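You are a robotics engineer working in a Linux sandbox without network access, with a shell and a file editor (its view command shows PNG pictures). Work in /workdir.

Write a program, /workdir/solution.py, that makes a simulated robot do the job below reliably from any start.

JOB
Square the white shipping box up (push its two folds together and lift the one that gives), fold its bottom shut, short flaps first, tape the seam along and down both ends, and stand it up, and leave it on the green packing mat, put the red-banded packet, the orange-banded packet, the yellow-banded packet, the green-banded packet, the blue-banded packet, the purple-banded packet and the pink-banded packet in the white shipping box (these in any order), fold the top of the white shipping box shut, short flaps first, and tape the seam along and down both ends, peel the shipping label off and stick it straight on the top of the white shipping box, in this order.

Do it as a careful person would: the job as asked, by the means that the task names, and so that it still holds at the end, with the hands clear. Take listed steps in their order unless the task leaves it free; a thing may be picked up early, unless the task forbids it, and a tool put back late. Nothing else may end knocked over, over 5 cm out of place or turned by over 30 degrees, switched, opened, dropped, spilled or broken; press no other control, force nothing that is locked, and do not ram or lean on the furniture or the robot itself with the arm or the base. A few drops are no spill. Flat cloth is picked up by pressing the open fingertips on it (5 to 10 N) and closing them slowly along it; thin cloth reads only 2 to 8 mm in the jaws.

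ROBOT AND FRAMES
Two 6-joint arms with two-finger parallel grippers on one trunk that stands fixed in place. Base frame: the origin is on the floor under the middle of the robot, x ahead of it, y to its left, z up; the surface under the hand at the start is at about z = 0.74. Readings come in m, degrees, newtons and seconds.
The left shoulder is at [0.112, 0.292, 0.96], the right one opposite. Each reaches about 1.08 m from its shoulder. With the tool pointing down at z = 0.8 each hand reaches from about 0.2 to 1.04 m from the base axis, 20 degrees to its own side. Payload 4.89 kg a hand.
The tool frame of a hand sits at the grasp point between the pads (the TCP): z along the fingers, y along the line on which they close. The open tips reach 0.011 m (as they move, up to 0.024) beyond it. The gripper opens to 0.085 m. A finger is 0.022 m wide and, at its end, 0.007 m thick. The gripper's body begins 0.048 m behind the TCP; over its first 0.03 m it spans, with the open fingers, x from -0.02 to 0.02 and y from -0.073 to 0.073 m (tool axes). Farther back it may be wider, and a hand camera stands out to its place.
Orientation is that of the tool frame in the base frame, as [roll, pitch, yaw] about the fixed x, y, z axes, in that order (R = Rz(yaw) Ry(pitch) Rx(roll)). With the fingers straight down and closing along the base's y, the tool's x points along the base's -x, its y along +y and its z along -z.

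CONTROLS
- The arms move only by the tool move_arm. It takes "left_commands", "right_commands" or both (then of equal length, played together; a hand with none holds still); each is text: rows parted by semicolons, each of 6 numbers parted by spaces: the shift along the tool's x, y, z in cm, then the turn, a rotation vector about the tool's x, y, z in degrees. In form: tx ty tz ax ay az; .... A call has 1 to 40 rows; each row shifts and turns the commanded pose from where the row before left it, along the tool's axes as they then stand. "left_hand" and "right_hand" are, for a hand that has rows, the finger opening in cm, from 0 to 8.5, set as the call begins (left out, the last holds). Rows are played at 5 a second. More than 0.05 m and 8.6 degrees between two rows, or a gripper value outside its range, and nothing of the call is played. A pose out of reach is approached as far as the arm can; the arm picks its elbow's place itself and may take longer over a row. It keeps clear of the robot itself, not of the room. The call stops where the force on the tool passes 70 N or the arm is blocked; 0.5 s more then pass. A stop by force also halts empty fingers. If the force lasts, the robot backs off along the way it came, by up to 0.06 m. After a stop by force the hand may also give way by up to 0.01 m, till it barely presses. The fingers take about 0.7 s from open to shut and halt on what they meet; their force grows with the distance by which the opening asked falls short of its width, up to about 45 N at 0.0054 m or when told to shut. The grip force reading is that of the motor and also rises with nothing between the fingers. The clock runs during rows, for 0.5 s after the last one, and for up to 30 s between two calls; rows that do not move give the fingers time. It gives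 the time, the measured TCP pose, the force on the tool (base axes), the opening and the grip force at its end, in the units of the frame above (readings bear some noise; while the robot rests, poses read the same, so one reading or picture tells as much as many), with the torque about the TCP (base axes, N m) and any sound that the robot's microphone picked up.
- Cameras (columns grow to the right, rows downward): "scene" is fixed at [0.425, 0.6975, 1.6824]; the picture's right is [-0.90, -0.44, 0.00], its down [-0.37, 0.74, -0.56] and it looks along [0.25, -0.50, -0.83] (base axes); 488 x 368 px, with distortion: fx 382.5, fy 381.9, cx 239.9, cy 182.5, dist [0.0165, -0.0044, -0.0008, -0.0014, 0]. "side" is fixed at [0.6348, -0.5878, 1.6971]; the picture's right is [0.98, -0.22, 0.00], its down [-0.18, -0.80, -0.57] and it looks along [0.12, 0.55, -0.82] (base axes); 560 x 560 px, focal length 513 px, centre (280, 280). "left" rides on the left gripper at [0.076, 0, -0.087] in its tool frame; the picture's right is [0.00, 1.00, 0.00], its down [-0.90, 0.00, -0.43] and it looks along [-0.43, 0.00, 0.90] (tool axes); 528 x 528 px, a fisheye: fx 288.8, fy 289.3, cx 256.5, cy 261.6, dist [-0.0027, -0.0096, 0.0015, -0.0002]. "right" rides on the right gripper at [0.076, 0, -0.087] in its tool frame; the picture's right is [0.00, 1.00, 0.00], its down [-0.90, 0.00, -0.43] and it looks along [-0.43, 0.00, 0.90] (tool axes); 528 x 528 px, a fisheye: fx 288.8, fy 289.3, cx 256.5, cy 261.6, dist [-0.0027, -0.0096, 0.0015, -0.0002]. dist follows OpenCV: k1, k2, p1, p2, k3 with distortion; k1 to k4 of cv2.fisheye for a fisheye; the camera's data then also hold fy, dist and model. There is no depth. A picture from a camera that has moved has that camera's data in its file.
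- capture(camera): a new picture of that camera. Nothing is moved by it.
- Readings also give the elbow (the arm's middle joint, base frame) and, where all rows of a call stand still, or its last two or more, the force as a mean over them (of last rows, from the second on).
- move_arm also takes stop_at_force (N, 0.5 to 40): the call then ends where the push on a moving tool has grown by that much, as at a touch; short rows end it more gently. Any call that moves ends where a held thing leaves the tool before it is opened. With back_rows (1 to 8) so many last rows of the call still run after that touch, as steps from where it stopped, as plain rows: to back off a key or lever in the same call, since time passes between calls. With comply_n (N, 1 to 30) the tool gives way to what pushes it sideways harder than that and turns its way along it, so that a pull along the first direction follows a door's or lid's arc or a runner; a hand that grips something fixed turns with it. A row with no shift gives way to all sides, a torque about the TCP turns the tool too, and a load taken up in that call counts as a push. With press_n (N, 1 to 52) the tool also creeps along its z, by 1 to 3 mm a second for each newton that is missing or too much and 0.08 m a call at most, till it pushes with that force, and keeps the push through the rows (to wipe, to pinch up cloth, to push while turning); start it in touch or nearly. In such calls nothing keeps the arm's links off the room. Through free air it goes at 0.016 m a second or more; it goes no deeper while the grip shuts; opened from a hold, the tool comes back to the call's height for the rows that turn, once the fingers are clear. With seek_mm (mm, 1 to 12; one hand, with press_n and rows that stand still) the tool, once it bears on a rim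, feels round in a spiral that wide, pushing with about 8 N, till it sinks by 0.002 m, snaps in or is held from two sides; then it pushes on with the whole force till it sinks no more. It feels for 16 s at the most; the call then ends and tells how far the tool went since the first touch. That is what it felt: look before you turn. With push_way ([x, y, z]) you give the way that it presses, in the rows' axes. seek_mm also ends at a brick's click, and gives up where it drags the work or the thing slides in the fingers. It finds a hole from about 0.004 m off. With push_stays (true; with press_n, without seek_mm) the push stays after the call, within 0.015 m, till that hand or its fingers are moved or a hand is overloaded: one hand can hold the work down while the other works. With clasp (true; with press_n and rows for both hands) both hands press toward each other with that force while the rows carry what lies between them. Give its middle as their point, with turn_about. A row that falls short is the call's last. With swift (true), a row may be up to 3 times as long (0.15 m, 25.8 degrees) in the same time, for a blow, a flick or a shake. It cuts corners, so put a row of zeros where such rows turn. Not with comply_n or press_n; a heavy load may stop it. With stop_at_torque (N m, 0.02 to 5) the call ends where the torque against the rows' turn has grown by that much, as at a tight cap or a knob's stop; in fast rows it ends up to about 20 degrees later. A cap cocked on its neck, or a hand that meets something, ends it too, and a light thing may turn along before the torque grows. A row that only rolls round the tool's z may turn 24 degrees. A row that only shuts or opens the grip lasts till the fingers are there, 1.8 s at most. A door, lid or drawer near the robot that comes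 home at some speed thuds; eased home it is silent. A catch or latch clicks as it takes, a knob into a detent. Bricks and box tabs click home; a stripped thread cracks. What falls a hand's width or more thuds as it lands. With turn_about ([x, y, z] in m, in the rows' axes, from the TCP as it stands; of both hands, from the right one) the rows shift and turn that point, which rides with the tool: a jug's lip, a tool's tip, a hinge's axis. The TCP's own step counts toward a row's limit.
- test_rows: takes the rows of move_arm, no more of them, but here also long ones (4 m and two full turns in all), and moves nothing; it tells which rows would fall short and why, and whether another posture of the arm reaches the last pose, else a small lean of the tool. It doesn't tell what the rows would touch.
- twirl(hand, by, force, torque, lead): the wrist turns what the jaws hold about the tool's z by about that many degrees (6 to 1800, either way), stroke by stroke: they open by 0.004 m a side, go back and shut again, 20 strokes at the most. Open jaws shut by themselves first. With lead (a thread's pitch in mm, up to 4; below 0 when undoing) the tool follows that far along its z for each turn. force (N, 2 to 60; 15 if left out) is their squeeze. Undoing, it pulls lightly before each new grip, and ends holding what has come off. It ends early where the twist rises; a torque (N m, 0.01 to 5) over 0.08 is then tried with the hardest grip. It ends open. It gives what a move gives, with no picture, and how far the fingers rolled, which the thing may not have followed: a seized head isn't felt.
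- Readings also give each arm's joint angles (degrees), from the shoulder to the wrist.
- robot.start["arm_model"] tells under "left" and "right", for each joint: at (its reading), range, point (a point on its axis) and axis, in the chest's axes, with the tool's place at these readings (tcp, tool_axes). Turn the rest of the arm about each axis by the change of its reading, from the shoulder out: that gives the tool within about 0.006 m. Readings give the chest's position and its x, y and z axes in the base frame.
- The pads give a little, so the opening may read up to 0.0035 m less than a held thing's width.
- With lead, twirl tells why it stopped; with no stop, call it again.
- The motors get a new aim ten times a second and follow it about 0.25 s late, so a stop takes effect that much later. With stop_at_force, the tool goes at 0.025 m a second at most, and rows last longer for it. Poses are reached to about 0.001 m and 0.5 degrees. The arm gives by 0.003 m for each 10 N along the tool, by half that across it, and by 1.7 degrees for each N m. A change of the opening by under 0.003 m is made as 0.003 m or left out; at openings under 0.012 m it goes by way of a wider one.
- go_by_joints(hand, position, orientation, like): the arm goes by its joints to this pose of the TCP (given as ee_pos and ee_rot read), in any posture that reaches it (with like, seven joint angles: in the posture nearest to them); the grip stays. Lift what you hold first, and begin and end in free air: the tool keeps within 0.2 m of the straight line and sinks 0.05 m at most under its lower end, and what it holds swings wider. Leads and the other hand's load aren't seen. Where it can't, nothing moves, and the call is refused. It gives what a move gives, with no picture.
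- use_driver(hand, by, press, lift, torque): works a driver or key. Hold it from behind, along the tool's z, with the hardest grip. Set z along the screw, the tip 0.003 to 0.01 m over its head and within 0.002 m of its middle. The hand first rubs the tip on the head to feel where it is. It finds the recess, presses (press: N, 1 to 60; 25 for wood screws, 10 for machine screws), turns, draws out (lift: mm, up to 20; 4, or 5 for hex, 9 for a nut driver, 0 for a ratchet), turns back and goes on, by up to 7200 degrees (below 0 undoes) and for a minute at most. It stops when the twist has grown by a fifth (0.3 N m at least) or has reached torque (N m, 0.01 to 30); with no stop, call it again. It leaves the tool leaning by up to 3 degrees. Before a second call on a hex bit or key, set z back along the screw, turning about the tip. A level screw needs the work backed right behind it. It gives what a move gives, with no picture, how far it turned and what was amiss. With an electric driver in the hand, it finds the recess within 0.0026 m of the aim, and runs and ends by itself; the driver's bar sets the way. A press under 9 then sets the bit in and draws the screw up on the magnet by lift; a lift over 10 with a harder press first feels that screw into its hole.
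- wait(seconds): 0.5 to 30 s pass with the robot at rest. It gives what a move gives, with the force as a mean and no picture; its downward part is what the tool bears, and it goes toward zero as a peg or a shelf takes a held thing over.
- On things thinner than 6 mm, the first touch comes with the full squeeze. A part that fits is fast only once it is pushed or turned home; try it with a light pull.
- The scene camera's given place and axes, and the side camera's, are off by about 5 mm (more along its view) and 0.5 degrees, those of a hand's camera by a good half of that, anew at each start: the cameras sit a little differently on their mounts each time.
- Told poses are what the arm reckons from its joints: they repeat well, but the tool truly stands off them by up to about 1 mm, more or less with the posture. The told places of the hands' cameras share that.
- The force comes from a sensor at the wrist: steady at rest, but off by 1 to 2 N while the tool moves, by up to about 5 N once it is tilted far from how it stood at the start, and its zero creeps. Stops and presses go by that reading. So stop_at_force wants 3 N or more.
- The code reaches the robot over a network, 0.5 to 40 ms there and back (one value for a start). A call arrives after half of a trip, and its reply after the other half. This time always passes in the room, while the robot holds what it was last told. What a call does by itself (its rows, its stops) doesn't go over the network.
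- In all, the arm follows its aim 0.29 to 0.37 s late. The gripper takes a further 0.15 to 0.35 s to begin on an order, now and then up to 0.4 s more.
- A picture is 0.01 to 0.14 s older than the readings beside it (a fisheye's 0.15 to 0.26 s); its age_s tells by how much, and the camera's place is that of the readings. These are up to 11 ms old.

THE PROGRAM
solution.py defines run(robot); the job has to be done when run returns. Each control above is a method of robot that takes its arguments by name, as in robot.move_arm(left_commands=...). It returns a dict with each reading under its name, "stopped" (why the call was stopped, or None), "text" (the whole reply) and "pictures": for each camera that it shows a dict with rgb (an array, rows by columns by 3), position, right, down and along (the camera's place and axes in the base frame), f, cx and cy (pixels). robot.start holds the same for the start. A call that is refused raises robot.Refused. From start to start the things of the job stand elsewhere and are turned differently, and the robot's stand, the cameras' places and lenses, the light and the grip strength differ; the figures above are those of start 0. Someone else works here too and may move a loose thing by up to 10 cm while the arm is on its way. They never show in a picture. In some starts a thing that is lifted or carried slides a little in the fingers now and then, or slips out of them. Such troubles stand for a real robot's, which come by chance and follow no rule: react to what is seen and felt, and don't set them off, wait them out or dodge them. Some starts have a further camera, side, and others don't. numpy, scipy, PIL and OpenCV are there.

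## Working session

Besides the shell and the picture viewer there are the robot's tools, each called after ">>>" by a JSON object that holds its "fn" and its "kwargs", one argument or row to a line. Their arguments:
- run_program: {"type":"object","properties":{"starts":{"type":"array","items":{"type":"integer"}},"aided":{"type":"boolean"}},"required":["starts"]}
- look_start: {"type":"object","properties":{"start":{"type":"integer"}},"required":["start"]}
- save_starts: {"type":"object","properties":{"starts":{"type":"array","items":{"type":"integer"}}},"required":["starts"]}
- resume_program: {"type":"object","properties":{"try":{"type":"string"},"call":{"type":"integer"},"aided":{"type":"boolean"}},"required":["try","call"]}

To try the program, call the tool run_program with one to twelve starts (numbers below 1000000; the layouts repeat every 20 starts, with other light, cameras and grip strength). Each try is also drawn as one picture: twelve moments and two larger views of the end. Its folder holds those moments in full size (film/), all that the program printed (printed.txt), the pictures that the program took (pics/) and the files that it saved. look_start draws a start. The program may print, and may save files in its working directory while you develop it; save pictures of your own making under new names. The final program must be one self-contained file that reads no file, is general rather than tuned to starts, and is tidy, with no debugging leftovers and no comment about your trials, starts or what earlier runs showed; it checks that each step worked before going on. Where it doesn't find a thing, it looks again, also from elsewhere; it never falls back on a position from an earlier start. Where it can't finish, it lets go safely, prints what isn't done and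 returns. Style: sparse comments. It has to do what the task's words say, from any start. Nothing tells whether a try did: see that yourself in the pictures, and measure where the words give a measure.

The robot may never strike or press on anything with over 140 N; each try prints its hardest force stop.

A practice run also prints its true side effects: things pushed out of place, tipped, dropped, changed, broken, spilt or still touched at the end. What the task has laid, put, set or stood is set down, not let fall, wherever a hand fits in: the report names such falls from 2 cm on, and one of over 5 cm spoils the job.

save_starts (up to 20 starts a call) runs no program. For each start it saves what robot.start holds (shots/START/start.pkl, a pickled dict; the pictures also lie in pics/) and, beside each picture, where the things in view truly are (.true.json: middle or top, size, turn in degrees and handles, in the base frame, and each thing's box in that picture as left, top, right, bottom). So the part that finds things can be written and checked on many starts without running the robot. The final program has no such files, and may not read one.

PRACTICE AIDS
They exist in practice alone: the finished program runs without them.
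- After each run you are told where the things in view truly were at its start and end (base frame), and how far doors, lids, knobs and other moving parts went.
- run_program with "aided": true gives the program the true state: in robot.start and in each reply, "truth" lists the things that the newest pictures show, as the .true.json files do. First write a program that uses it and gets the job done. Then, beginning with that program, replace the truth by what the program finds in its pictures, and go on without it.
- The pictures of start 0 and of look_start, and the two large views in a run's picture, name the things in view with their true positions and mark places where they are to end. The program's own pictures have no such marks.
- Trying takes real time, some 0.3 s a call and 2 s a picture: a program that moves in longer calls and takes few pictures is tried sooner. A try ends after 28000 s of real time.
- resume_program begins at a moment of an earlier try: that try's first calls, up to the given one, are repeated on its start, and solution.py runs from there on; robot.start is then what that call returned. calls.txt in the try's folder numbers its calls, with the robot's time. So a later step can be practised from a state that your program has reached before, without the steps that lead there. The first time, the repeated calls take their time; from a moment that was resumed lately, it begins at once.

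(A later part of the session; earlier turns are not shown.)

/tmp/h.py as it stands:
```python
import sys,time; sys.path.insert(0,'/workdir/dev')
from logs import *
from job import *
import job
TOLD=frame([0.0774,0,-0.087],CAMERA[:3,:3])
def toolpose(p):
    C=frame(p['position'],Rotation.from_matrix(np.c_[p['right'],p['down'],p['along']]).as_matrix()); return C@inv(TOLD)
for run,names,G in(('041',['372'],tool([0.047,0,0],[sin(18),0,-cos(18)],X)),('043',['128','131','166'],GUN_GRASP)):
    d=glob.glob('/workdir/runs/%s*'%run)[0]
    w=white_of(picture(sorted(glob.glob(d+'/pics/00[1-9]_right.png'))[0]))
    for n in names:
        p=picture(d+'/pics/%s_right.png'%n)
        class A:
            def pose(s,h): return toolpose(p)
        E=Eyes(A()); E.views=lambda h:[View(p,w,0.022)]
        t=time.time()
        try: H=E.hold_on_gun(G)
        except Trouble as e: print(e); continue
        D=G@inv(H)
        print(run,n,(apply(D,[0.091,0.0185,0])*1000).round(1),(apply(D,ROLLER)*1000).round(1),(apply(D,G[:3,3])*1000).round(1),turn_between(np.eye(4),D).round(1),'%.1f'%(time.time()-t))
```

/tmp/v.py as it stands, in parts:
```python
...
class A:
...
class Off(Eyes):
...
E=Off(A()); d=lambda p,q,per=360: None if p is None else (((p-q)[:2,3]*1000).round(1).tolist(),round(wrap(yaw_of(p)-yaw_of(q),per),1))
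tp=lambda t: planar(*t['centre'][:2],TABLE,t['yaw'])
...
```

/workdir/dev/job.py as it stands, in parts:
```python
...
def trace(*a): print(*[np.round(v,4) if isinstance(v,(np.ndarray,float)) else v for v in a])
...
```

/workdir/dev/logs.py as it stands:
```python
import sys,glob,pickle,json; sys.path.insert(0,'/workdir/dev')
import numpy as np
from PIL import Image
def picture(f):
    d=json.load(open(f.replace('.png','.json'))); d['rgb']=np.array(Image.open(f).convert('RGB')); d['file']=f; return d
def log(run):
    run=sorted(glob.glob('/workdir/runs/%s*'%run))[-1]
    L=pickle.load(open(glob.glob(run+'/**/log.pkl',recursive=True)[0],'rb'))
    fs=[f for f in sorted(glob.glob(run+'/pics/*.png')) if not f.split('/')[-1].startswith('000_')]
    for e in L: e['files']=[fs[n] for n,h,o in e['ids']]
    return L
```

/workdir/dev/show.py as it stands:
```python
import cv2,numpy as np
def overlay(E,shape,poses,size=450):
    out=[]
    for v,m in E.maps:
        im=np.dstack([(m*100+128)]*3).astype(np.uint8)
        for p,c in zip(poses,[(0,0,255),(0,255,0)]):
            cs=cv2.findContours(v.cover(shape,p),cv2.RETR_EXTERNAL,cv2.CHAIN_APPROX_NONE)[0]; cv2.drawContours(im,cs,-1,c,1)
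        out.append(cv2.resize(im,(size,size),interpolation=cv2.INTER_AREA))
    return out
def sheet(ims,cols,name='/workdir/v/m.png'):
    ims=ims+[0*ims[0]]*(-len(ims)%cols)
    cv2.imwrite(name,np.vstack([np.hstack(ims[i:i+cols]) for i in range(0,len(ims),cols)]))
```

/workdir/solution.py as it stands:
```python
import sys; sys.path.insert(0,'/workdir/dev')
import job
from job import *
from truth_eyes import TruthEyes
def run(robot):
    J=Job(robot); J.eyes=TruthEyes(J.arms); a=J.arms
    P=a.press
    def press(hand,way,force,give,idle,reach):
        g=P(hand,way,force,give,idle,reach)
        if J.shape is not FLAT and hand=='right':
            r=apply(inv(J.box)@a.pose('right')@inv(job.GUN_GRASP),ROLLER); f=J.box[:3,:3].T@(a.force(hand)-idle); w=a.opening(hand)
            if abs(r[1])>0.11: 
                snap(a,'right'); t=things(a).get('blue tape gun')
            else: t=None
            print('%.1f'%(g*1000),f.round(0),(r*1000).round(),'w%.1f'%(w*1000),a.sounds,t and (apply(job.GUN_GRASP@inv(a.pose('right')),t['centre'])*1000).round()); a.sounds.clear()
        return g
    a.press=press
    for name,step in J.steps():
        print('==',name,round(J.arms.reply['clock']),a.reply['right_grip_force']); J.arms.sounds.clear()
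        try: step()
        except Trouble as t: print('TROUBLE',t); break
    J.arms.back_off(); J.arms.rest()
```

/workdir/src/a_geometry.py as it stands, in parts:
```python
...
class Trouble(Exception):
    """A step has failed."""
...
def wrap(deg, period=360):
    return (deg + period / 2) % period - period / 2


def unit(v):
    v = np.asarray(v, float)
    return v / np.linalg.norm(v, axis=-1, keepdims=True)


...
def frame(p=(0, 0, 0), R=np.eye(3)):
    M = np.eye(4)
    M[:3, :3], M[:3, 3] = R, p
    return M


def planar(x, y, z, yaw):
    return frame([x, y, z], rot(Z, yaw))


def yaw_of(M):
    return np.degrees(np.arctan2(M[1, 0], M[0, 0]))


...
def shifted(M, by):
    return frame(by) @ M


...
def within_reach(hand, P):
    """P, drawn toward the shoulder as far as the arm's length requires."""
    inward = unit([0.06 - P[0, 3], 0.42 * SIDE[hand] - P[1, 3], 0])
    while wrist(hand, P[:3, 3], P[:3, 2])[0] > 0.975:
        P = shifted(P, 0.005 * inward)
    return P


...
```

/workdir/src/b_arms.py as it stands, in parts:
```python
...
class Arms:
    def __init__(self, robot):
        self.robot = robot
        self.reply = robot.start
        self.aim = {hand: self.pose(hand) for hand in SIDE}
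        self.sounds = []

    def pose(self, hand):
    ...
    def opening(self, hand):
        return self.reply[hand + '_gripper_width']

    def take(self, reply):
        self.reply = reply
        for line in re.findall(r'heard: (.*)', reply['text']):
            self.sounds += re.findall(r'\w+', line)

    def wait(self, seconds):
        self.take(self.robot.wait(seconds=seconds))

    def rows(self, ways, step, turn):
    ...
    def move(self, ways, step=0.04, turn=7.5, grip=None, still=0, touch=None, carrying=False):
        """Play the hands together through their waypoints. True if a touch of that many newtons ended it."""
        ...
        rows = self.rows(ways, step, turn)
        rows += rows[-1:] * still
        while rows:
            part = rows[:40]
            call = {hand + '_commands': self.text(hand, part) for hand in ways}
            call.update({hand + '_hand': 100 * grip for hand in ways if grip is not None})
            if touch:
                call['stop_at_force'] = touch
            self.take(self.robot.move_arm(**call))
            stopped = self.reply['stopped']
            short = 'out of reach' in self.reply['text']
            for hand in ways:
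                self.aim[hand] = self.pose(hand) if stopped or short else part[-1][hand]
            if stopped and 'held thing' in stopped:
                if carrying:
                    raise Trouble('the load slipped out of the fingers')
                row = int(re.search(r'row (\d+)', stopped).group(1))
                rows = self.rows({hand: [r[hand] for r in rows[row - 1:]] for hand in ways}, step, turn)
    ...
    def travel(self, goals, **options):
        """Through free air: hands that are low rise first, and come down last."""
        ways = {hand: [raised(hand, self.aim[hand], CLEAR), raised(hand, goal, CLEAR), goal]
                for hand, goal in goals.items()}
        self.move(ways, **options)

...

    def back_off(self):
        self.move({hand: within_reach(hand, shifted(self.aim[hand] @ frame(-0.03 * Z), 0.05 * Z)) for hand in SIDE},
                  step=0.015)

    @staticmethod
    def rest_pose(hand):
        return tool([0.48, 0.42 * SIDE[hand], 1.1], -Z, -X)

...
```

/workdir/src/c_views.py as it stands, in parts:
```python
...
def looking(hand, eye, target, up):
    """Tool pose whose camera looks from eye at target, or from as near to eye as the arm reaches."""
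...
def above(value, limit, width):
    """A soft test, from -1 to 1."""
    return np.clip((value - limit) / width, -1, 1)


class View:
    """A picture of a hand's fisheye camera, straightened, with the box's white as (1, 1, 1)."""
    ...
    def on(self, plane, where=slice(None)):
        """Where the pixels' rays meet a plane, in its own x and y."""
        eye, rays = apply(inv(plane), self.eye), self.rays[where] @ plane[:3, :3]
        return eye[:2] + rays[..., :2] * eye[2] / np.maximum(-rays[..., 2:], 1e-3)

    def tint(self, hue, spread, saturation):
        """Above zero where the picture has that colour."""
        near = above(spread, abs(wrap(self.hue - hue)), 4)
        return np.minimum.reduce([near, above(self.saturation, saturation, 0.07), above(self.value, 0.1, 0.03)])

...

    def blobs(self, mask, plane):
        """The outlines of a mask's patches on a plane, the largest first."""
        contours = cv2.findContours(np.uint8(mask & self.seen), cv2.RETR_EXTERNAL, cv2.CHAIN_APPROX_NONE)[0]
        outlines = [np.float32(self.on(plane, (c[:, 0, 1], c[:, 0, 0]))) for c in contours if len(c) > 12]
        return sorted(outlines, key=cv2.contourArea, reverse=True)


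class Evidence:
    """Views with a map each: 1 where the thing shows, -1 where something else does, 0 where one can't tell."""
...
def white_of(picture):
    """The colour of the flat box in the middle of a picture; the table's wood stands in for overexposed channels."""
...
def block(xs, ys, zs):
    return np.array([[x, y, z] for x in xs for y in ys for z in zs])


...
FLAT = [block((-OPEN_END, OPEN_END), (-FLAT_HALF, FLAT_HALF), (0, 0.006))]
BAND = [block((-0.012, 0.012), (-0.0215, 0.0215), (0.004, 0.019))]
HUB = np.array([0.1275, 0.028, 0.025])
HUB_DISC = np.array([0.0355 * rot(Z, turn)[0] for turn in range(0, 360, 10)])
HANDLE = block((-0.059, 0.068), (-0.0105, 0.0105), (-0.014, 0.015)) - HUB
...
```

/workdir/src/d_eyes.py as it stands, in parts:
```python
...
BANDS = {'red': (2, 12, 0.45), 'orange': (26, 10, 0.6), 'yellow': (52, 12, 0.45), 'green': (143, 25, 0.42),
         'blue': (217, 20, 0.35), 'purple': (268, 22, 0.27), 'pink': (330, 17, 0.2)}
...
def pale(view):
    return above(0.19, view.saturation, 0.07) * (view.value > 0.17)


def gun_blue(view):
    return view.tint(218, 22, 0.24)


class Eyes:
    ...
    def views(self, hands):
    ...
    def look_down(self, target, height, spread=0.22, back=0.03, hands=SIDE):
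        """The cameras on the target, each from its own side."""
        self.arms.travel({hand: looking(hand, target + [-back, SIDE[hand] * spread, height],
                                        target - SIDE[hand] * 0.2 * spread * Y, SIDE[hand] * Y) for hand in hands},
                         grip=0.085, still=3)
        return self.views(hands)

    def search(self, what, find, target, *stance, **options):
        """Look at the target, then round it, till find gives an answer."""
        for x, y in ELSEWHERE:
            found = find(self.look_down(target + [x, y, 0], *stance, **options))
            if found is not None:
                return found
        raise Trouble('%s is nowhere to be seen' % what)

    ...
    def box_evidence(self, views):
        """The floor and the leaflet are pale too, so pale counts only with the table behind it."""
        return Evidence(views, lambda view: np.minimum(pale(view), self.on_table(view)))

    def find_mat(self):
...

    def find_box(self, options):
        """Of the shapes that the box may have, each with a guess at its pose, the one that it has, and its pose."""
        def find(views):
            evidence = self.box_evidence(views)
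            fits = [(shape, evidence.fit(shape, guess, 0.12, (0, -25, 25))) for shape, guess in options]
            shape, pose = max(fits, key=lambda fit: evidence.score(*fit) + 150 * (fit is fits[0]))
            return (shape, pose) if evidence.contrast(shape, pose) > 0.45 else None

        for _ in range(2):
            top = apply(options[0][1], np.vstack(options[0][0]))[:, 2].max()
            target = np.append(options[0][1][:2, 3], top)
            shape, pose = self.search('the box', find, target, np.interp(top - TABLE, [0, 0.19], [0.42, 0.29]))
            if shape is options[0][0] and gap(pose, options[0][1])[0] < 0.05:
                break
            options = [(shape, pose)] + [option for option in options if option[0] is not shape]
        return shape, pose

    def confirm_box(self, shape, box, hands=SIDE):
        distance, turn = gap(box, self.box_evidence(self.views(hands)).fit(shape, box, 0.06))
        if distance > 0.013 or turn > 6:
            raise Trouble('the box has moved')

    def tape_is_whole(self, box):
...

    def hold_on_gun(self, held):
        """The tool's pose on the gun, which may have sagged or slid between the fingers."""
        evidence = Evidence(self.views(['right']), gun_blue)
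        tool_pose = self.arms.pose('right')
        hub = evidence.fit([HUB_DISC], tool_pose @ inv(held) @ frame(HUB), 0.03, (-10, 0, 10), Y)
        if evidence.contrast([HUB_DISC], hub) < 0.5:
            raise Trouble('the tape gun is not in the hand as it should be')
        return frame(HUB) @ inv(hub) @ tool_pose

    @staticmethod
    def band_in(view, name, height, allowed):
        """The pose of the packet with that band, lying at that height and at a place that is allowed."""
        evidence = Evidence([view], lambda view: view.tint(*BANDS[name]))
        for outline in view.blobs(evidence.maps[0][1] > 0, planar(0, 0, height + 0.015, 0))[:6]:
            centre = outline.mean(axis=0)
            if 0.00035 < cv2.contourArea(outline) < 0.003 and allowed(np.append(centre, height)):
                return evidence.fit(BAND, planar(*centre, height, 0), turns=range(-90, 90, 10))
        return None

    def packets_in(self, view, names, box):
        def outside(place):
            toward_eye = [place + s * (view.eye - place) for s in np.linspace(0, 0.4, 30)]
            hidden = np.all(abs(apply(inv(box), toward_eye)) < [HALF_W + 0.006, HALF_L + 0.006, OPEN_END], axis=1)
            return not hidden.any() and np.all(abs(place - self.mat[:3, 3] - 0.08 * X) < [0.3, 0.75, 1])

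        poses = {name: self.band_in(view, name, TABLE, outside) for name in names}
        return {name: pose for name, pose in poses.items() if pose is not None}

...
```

```bash
cd /workdir && sed -i "s#sorted(glob.glob(d+'/pics/00\[1-9\]_right.png'))\[0\]#glob.glob('/workdir/runs/%s*/pics/003_right.png'%{'041':'038'}.get(run,run))[0]#" /tmp/h.py && python3 /tmp/h.py;  tail -8 runs/041*/printed.txt | cut -c1-160
```

```text
041 372 [103.1  18.5  -2.9] [243.9 -35.5  10.7] [59.3  0.  -7.1] [-0.  -5.5  0. ] 0.2
043 128 [ 93.8  18.5 -10.9] [232.6 -35.5 -38.5] [48.7 -0.  -1.9] [ 0.  11.2  0. ] 0.1
043 131 [93.2 18.5 -9.7] [231.9 -35.5 -37.9] [48.2  0.  -0.6] [ 0.  11.5  0. ] 0.1
043 166 [ 95.5  18.5 -12. ] [235.3 -35.5 -34.1] [50.1 -0.  -4.8] [ 0.  9. -0.] 0.1
[ 0.6766 -0.2839  0.769 ] -6.0 [0. 0. 0.]
over 0.0853 0.1 [ 0.7329 -0.9651 -0.2854] [-0.1678 -0.0946 -0.0025] (array([ 0.0889,  0.0175, -0.1202]), -6.0, 0)
down 0.0551 0.1 [ 0.9067 -0.4874 -0.0177] [-0.0932 -0.1115 -0.0096] (array([0.0887, 0.0176, 0.0001]), -6.0, 0)
shut 0.022 44.7 [ 0.1633  0.398  -0.3674] [-0.0616  0.1135  0.0955] (array([0.0889, 0.0177, 0.0002]), -6.0, 0)
3 0.022 44.8 [-0.8972  0.2343  4.4419] [-0.0753 -0.3643 -0.0154] (array([ 0.0891,  0.0178, -0.0019]), -6.0, 4)
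12 0.022 44.5 [-0.6548 -0.8905  4.3068] [-0.2285 -0.4    -0.013 ] (array([ 0.0908,  0.0184, -0.0066]), -6.0, 10)
carry 0.022 44.4 [-2.178  -0.0241  2.9674] [-0.305  -0.3247  0.0212] (array([ 0.0897,  0.0183, -0.0071]), -21.0, 21)
ready 0.022 45.3 [ 0.5103 -1.8695 -0.4411] [ 0.06    0.4572 -0.1115] (array([ 0.0904,  0.017 , -0.0083]), 112.0, 100)
```

```bash
cd /workdir && python3 - <<'E'
import re
s=open('src/d_eyes.py').read()
a=s.index("    def hold_on_gun"); b=s.index("    @staticmethod\n    def band_in")
s=s[:a]+'''    def hold_on_gun(self):
        """The tool's pose on the gun, which may have sagged or slid between the fingers: from the hub's outline."""
        view, = self.views(['right'])
        tool_pose, pivot = self.arms.pose('right'), frame(GUN_GRASP[:3, 3])

        def held(p):
            return pivot @ frame([p[0], 0, p[1]], rot(Y, -1000 * p[2])) @ inv(pivot) @ GUN_GRASP

        def misfit(p, rim):
            radii = np.linalg.norm(view.on(tool_pose @ inv(held(p)) @ frame(HUB), rim), axis=1)
            return np.append(radii - HUB_RADIUS, 0.3 * p[:2])

        rim = view.rim(gun_blue(view) > 0)
        if rim is not None:
            fit = least_squares(misfit, [0, 0, 0.005], args=(rim,), loss='soft_l1', f_scale=0.001, x_scale=0.001)
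            if np.percentile(abs(fit.fun), 80) < 0.002:
                return held(fit.x)
        return None

'''+s[b:]
open('src/d_eyes.py','w').write(s)
s=open('src/c_views.py').read()
s=s.replace('''    def blobs(self, mask, plane):''','''    def rim(self, mask):
        """The rows and columns of the outline of a mask's largest patch, as far as it is in sight."""
        contours = cv2.findContours(np.uint8(mask & self.seen), cv2.RETR_EXTERNAL, cv2.CHAIN_APPROX_NONE)[0]
        if not contours:
            return None
        column, row = cv2.convexHull(max(contours, key=cv2.contourArea))[:, 0].T
        free = cv2.erode(np.uint8(self.seen), np.ones((5, 5)), borderValue=0)[row, column] > 0
        return (row[free], column[free]) if free.sum() > 20 else None

    def blobs(self, mask, plane):''')
s=s.replace("HUB_DISC = np.array([0.0355 * rot(Z, turn)[0] for turn in range(0, 360, 10)])","HUB_RADIUS = 0.0355\nHUB_DISC = np.array([HUB_RADIUS * rot(Z, turn)[0] for turn in range(0, 360, 10)])")
open('src/c_views.py','w').write(s)
E
sed -i 's/try: H=E.hold_on_gun(G)/job.GUN_GRASP=G\n        try: H=E.hold_on_gun()/' /tmp/h.py; python3 /tmp/h.py; grep -n "GRASP\|tool(" runs/041*/solution.py | head
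```

```text
11:        trace(tag,a.opening('right'),a.reply['right_grip_force'],P[:3,:3].T@a.force('right'),P[:3,:3].T@a.reply['right_torque'],t and (apply(GUN_GRASP@inv(P),t['centre']),t['yaw'],t['tilt']))
12:    gun=E.find_gun(); grasp=gun_grasp(gun); trace(gun[:3,3],yaw_of(gun),turn_between(gun@GUN_GRASP,grasp))
22:    a.go('right',J.box @ frame(np.array([0,-0.1855,0.08]) - R @ ROLLER, R) @ GUN_GRASP,step=0.03,still=3); rep('ready')Traceback (most recent call last):
  File "/tmp/h.py", line 20, in <module>
    D=G@inv(H)
        ~~~^^^
  File "/workdir/src/a_geometry.py", line 67, in inv
    return frame(-M[:3, :3].T @ M[:3, 3], M[:3, :3].T)
                  ~^^^^^^^^
TypeError: 'NoneType' object is not subscriptable
```

```bash
cd /workdir && cat > /tmp/h2.py <<'E'
exec(open('/tmp/h.py').read().split("for run,names")[0])
ims=[]
for run,n in(('041','372'),('043','128'),('043','131'),('043','166')):
    d=glob.glob('/workdir/runs/%s*'%run)[0]
    w=white_of(picture(glob.glob('/workdir/runs/%s*/pics/003_right.png'%{'041':'038'}.get(run,run))[0]))
    p=picture(d+'/pics/%s_right.png'%n); v=View(p,w,0.022); r=v.rim(gun_blue(v)>0)
    im=np.uint8(np.clip(v.rgb[...,::-1]*200,0,255)); im[gun_blue(v)>0]//=2; im[~v.seen]=0
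    if r is not None:
        for y,x in zip(*r): cv2.circle(im,(int(x),int(y)),2,(0,0,255),-1)
    print(r and len(r[0]))
    ims.append(im[:420,100:550])
cv2.imwrite('v/m.png',np.hstack(ims)[::1,::1])
E
python3 /tmp/h2.py
```

```text
64
58
48
56
```

View /workdir/v/m.png

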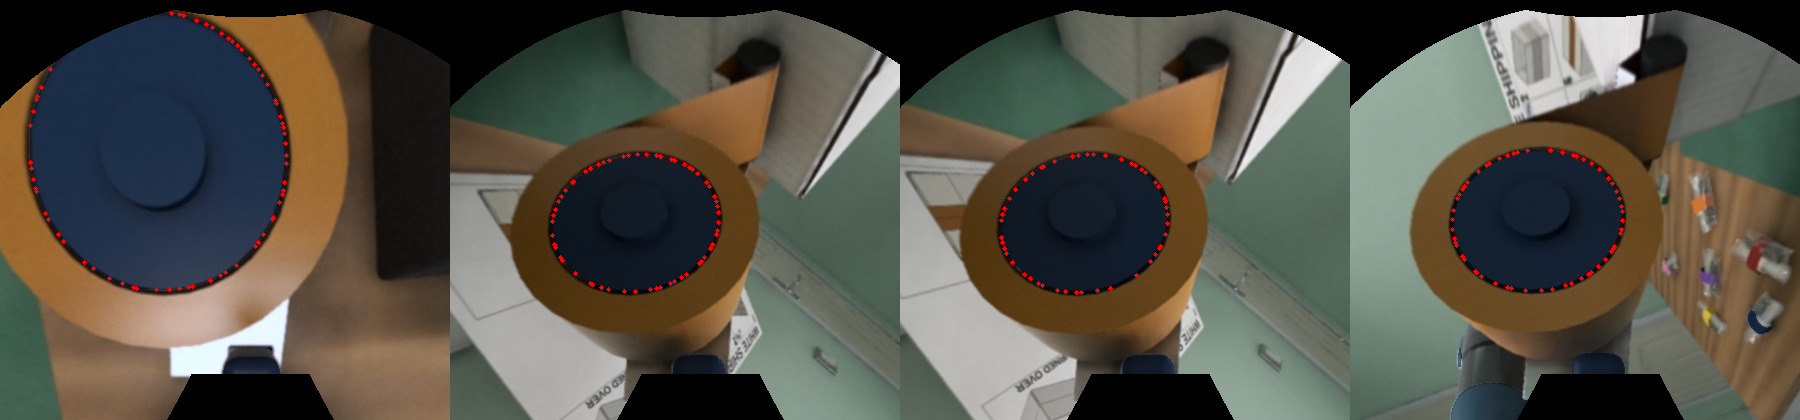

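```bash
cd /workdir && python3 - <<'E'
s=open('src/d_eyes.py').read()
s=s.replace('''            radii = np.linalg.norm(view.on(tool_pose @ inv(held(p)) @ frame(HUB), rim), axis=1)
            return np.append(radii - HUB_RADIUS, 0.3 * p[:2])

        rim = view.rim(gun_blue(view) > 0)
        if rim is not None:
            fit = least_squares(misfit, [0, 0, 0.005], args=(rim,), loss='soft_l1', f_scale=0.001, x_scale=0.001)
            if np.percentile(abs(fit.fun), 80) < 0.002:
                return held(fit.x)
''','''            radii = np.linalg.norm(view.on(tool_pose @ inv(held(p)) @ frame(HUB + p[3] * Y), rim), axis=1)
            return np.append(radii - HUB_RADIUS, 0.3 * p[:2])

        guess = [0, 0, 0.008, 0]
        near = np.linalg.norm(view.on(tool_pose @ inv(held(guess)) @ frame(HUB)), axis=-1) < 0.09
        rim = view.rim(near & (view.rgb[..., 2] > 1.25 * view.rgb[..., 0]))
        if rim is not None:
            fit = least_squares(misfit, guess, args=(rim,), loss='soft_l1', f_scale=0.001, x_scale=0.001)
            trace('hub', fit.x, np.percentile(abs(fit.fun), 80))
            if np.percentile(abs(fit.fun), 80) < 0.002:
                return held(fit.x)
''')
open('src/d_eyes.py','w').write(s)
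E
sed -i 's/tool(\[0.047,0,0\]/tool([0.035,0,0]/' /tmp/h.py; python3 /tmp/h.py
```

```text
hub [ 0.0028 -0.003  -0.0002 -0.0024] 0.0001
041 372 [88.2 18.5  3.2] [229.7 -35.5   3.7] [32.2  0.   3. ] [ 0.  -0.2  0. ] 0.1
hub [-0.0029 -0.0003  0.0114 -0.0007] 0.0002
043 128 [93.  18.5 -9.3] [231.7 -35.5 -37.2] [47.9  0.  -0.3] [ 0.  11.4  0. ] 0.1
hub [-0.0029  0.      0.0111 -0.0002] 0.0003
043 131 [92.9 18.5 -9.5] [231.8 -35.5 -36.8] [47.8  0.  -0.6] [ 0.  11.1  0. ] 0.1
hub [-0.003  -0.0007  0.0103 -0.0017] 0.0003
043 166 [93.3 18.5 -8.1] [232.6 -35.5 -33.3] [48.1  0.   0.1] [ 0.  10.3  0. ] 0.1
```

```bash
cd /workdir
python3 - <<'E'
s=open('src/b_arms.py').read()
s=s.replace('''    def take(self, reply):
        self.reply = reply
        for line in re.findall(r'heard: (.*)', reply['text']):
            self.sounds += re.findall(r'\\w+', line)

    def wait(self, seconds):
        self.take(self.robot.wait(seconds=seconds))
''','''    def holds(self, hand):
        return self.reply[hand + '_grip_force'] > 8 and self.opening(hand) > 0.012

    def wait(self, seconds):
        self.reply = self.robot.wait(seconds=seconds)
''')
s=s.replace("        self.sounds = []\n","")
s=s.replace('''            self.take(self.robot.move_arm(**call))
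''','''            try:
                self.reply = self.robot.move_arm(**call)
            except self.robot.Refused as refusal:
                raise Trouble(str(refusal)) from refusal
''')
s=s.replace('''    def back_off(self):
        self.move({hand: within_reach(hand, shifted(self.aim[hand] @ frame(-0.03 * Z), 0.05 * Z)) for hand in SIDE},
                  step=0.015)
''','''    def back_off(self):
        """Low hands draw back and rise together."""
        ways = {hand: [P @ frame(-0.015 * Z), within_reach(hand, shifted(P @ frame(-0.015 * Z), 0.13 * Z))]
                for hand, P in self.aim.items() if P[2, 3] < TABLE + 0.32}
        if ways:
            self.move(ways, step=0.015)
''')
open('src/b_arms.py','w').write(s)

s=open('src/c_views.py').read()
s=s.replace("BAND = [block((-0.012, 0.012), (-0.0215, 0.0215), (0.004, 0.019))]\n","")
open('src/c_views.py','w').write(s)

s=open('src/d_eyes.py').read()
s=s.replace('''    return above(0.19, view.saturation, 0.07) * (view.value > 0.17)''','''    """White card; in the shade it takes on some colour from round about."""
    return above(0.18 + 0.2 * np.maximum(0.55 - view.value, 0), view.saturation, 0.07) * (view.value > 0.17)''')
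s=s.replace('''        """The cameras on the target, each from its own side."""
        self.arms.travel({hand: looking(hand, target + [-back, SIDE[hand] * spread, height],
                                        target - SIDE[hand] * 0.2 * spread * Y, SIDE[hand] * Y) for hand in hands},
                         grip=0.085, still=3)
''','''        """The cameras on the target, each from its own side."""
        self.arms.travel({hand: looking(hand, target + [-back, SIDE[hand] * spread, height],
                                        target - SIDE[hand] * 0.2 * spread * Y, SIDE[hand] * Y) for hand in hands},
                         grip=None if any(map(self.arms.holds, hands)) else 0.085, still=3)
''')
s=s.replace("def find_box(self, options):","def find_box(self, options, hands=SIDE):")
s=s.replace('''            shape, pose = self.search('the box', find, target, np.interp(top - TABLE, [0, 0.19], [0.42, 0.29]))''','''            height = np.interp(top - TABLE, [0, 0.19], [0.42, 0.29])
            shape, pose = self.search('the box', find, target, height, hands=hands)''')
s=s.replace('''    def confirm_box(self, shape, box, hands=SIDE):
        distance, turn = gap(box, self.box_evidence(self.views(hands)).fit(shape, box, 0.06))
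        if distance > 0.013 or turn > 6:
            raise Trouble('the box has moved')
''','''    def box_is_at(self, shape, box, hands):
        distance, turn = gap(box, self.box_evidence(self.views(hands)).fit(shape, box, 0.06))
        trace('at', distance, turn)
        return distance < 0.015 and turn < 7
''')
a=s.index("        evidence = Evidence([view], lambda view: view.tint(*BANDS[name]))"); b=s.index("    def packets_in(")
s=s[:a]+'''        for outline in view.blobs(view.tint(*BANDS[name]) > 0, planar(0, 0, height + 0.016, 0))[:6]:
            m = cv2.moments(cv2.convexHull(outline * 1000))
            place = np.array([m['m10'], m['m01'], 0]) / (1000 * m['m00'] + 1) + height * Z
            if 350 < m['m00'] < 3000 and allowed(place):
                return planar(*place, wrap(np.degrees(np.arctan2(2 * m['mu11'], m['mu20'] - m['mu02'])) / 2 + 90, 180))
        return None

'''+s[b:]
open('src/d_eyes.py','w').write(s)
E
python3 /tmp/v.py | cut -c1-330
```

```text
0 survey ([-2.5, 2.0], (0.0)) 0.4
1 confirm (([-3.5, -3.0], (0.0)), ([-3.5, -3.5], (0.0)), ([-3.5, -3.5], (0.0))) 0.9
2 box (True, ([1.5, -0.5], (1.5))) 0.6
3 confirm (([8.0, -1.5], (1.8)), ([8.5, -2.0], (1.5)), ([8.0, -1.5], (1.8))) 0.8
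4 box (True, ([-3.5, 1.0], (0.0))) 0.5
5 confirm (([0.5, 0.0], (0.8)), ([14.0, -1.0], (0.0)), ([0.5, 0.0], (0.8))) 0.9
6 box (True, ([-0.5, 1.0], (0.8))) 0.7
7 confirm (([-2.0, 0.5], (0.5)), ([-2.0, 0.5], (0.5)), ([-2.5, 1.0], (0.5))) 0.9
8 box (True, ([-0.5, -1.0], (0.0))) 0.6
9 confirm (([-0.5, 1.5], (1.2)), ([0.0, 1.3], (1.2)), ([-1.0, 0.7], (1.5))) 1.0
10 box (True, ([3.8, -4.2], (-0.2))) 0.7
11 confirm (([0.0, -0.7], (-1.8)), ([0.9, -0.7], (-2.2)), ([0.5, 0.0], (-2.0))) 1.0
12 box (True, ([1.9, -1.1], (-0.8))) 0.6
13 gun ([0.8, 1.7], (-0.8)) 0.1
14 gun2 ([0.1, 2.7], (-0.5)) 0.1
15 confirm (([-3.9, -0.4], (-0.5)), ([-4.0, -1.1], (-0.8)), ([-4.4, -0.4], (-0.8))) 0.6
16 box (True, ([-3.5, 3.2], (0.0))) 0.5
17 tape True 0.2
18 confirm (([-0.4, 0.3], (0.5)), ([-0.5, 0.7], (0.5)), ([-0.2, -0.0], (0.8))) 1.0
19 box (True, ([1.0, -0.5], (1.8))) 0.7
20 confirm (([-1.0, -2.0], (0.8)), ([-1.0, -2.0], (0.8)), ([-1.0, -2.0], (0.8))) 1.0
21 box (True, ([-2.0, -1.0], (0.8))) 0.7
22 confirm (([-3.0, -2.0], (0.5)), ([-3.0, -2.0], (0.5)), ([-3.0, -2.0], (0.5))) 0.9
23 box (True, ([0.5, 0.0], (1.5))) 0.6
24 confirm (([-2.0, 1.0], (0.5)), ([-2.0, 1.0], (0.5)), ([-2.0, 1.0], (0.5))) 1.0
25 box (True, ([1.5, -0.5], (1.0))) 0.7
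26 packets {'orange': ([-2.7, 0.9], (-4.9)), 'yellow': ([-3.9, 4.0], (2.9)), 'green': ([-7.3, 5.1], (2.1)), 'blue': ([-2.8, 0.6], (-0.9)), 'purple': ([-4.3, 0.1], (-2.5)), 'pink': ([-3.2, 2.1], (-3.7))} 0.1
27 packet ([4.2, -2.2], (-1.0)) 0.1
28 packet ([1.4, -5.1], (0.3)) 0.1
29 packet ([5.3, 0.2], (-2.0)) 0.1
30 packet ([-0.4, -4.9], (-2.7)) 0.1
31 packet ([-1.6, -1.0], (-3.1)) 0.1
32 packet ([-0.8, -1.4], (-2.9)) 0.1
33 packet ([0.5, -0.3], (-3.4)) 0.1
34 into {'red': ([-6.0, 0.3], (-2.2)), 'orange': ([-0.1, 2.6], (0.4)), 'yellow': ([-0.9, -0.1], (2.6)), 'green': ([-7.6, 0.9], (2.2)), 'blue': ([-2.5, 2.7], (-2.0)), 'purple': ([-7.4, 0.5], (-2.2)), 'pink': ([-5.3, 2.7], (-0.7))} 0.1
35 box (True, ([1.0, -0.5], (1.2))) 0.4
36 confirm (([-2.0, 1.0], (1.0)), ([-2.0, 1.0], (1.0)), ([-2.0, 1.0], (1.0))) 0.9
37 box (True, ([1.5, 0.0], (0.5))) 0.7
38 confirm (([-1.0, 1.0], (0.8)), ([-1.0, 1.0], (0.8)), ([-1.0, 1.0], (0.8))) 1.0
39 box (True, ([1.4, -2.5], (-1.2))) 0.7
40 confirm (([0.0, -0.7], (-2.0)), ([0.2, -0.7], (-2.0)), ([-0.2, 0.0], (-2.0))) 0.9
41 box (True, ([1.8, -3.2], (-1.0))) 0.7
42 gun ([1.0, 1.6], (-1.0)) 0.1
43 gun2 ([0.0, 3.2], (-1.0)) 0.1
44 confirm (([-1.8, -1.8], (-0.5)), ([-1.9, -2.1], (-0.8)), ([-2.0, -1.8], (-0.8))) 0.5
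45 box (True, ([1.8, -2.9], (0.5))) 0.3
46 tape False 0.1
47 confirm (([-1.1, -0.4], (1.0)), ([-0.9, -0.4], (1.0)), ([-1.6, 0.0], (1.0))) 1.0
48 box (True, ([-1.5, -1.0], (1.5))) 0.7
49 label ([1.8, -0.3], (0.0)) 0.1
50 labelled None 0.0
```

```bash
cd /workdir && cat > /tmp/p.py <<'E'
exec(open('/tmp/v.py').read().split("for i,e in enumerate(L)")[0])
for run in('038','043'):
  L=log(run); E=Off(A())
  fs=[f for f in sorted(glob.glob(glob.glob('/workdir/runs/%s*'%run)[0]+'/pics/*.png')) if not f.split('/')[-1].startswith('000_')]
  for i,e in enumerate(L):
    E.e=e; k=e['kind']
    if run=='043' and i>15: e['files']=[fs[n+7] for n,h,o in e['ids']]
    if k=='survey': E.find_mat()
    if k=='box': box=e['pose']
    if k=='packet':
        v=E.views()[0]; T=tp(e['truth'][e['name']]); o=[]
        for h in(0,0.005):
            p=E.band_in(v,e['name'].split('-')[0],TABLE+h,lambda q:np.linalg.norm((q-T[:3,3])[:2])<0.05)
            if p is None: continue
            x=unit((v.eye-T[:3,3])*[1,1,0]); dd=(p-T)[:3,3]
            o+=[round(1000*dd@x,1),round(1000*dd@np.cross(Z,x),1),round(wrap(yaw_of(p)-yaw_of(T),180),1),'|']
        print(run,e['name'],*o)
E
python3 /tmp/p.py
```

```text
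038 blue-banded packet -0.3 4.7 -1.0 | 1.7 4.6 -1.0 |
038 red-banded packet 0.7 5.2 0.3 | 2.6 5.1 0.3 |
038 orange-banded packet -0.5 5.3 -2.0 | 1.5 5.2 -2.0 |
038 purple-banded packet 0.7 4.9 -2.7 | 2.6 4.8 -2.7 |
038 pink-banded packet 0.6 1.8 -3.1 | 2.5 1.8 -3.1 |
038 yellow-banded packet 1.0 1.3 -2.9 | 3.0 1.2 -2.9 |
038 green-banded packet 0.0 0.6 -3.4 | 2.0 0.6 -3.4 |
043 blue-banded packet -4.6 1.2 1.1 | -3.5 1.2 1.1 |
043 red-banded packet -0.3 -1.7 -1.8 | 1.0 -1.7 -1.8 |
043 yellow-banded packet 10.8 1.4 -9.6 | 17.1 1.4 -9.6 |
043 purple-banded packet -1.3 2.0 -6.3 | 2.1 1.9 -6.3 |
043 orange-banded packet -0.2 -2.5 -4.9 | 1.2 -2.5 -4.9 |
043 pink-banded packet
043 green-banded packet 4.5 3.8 -3.8 | 7.8 3.7 -3.8 |
```

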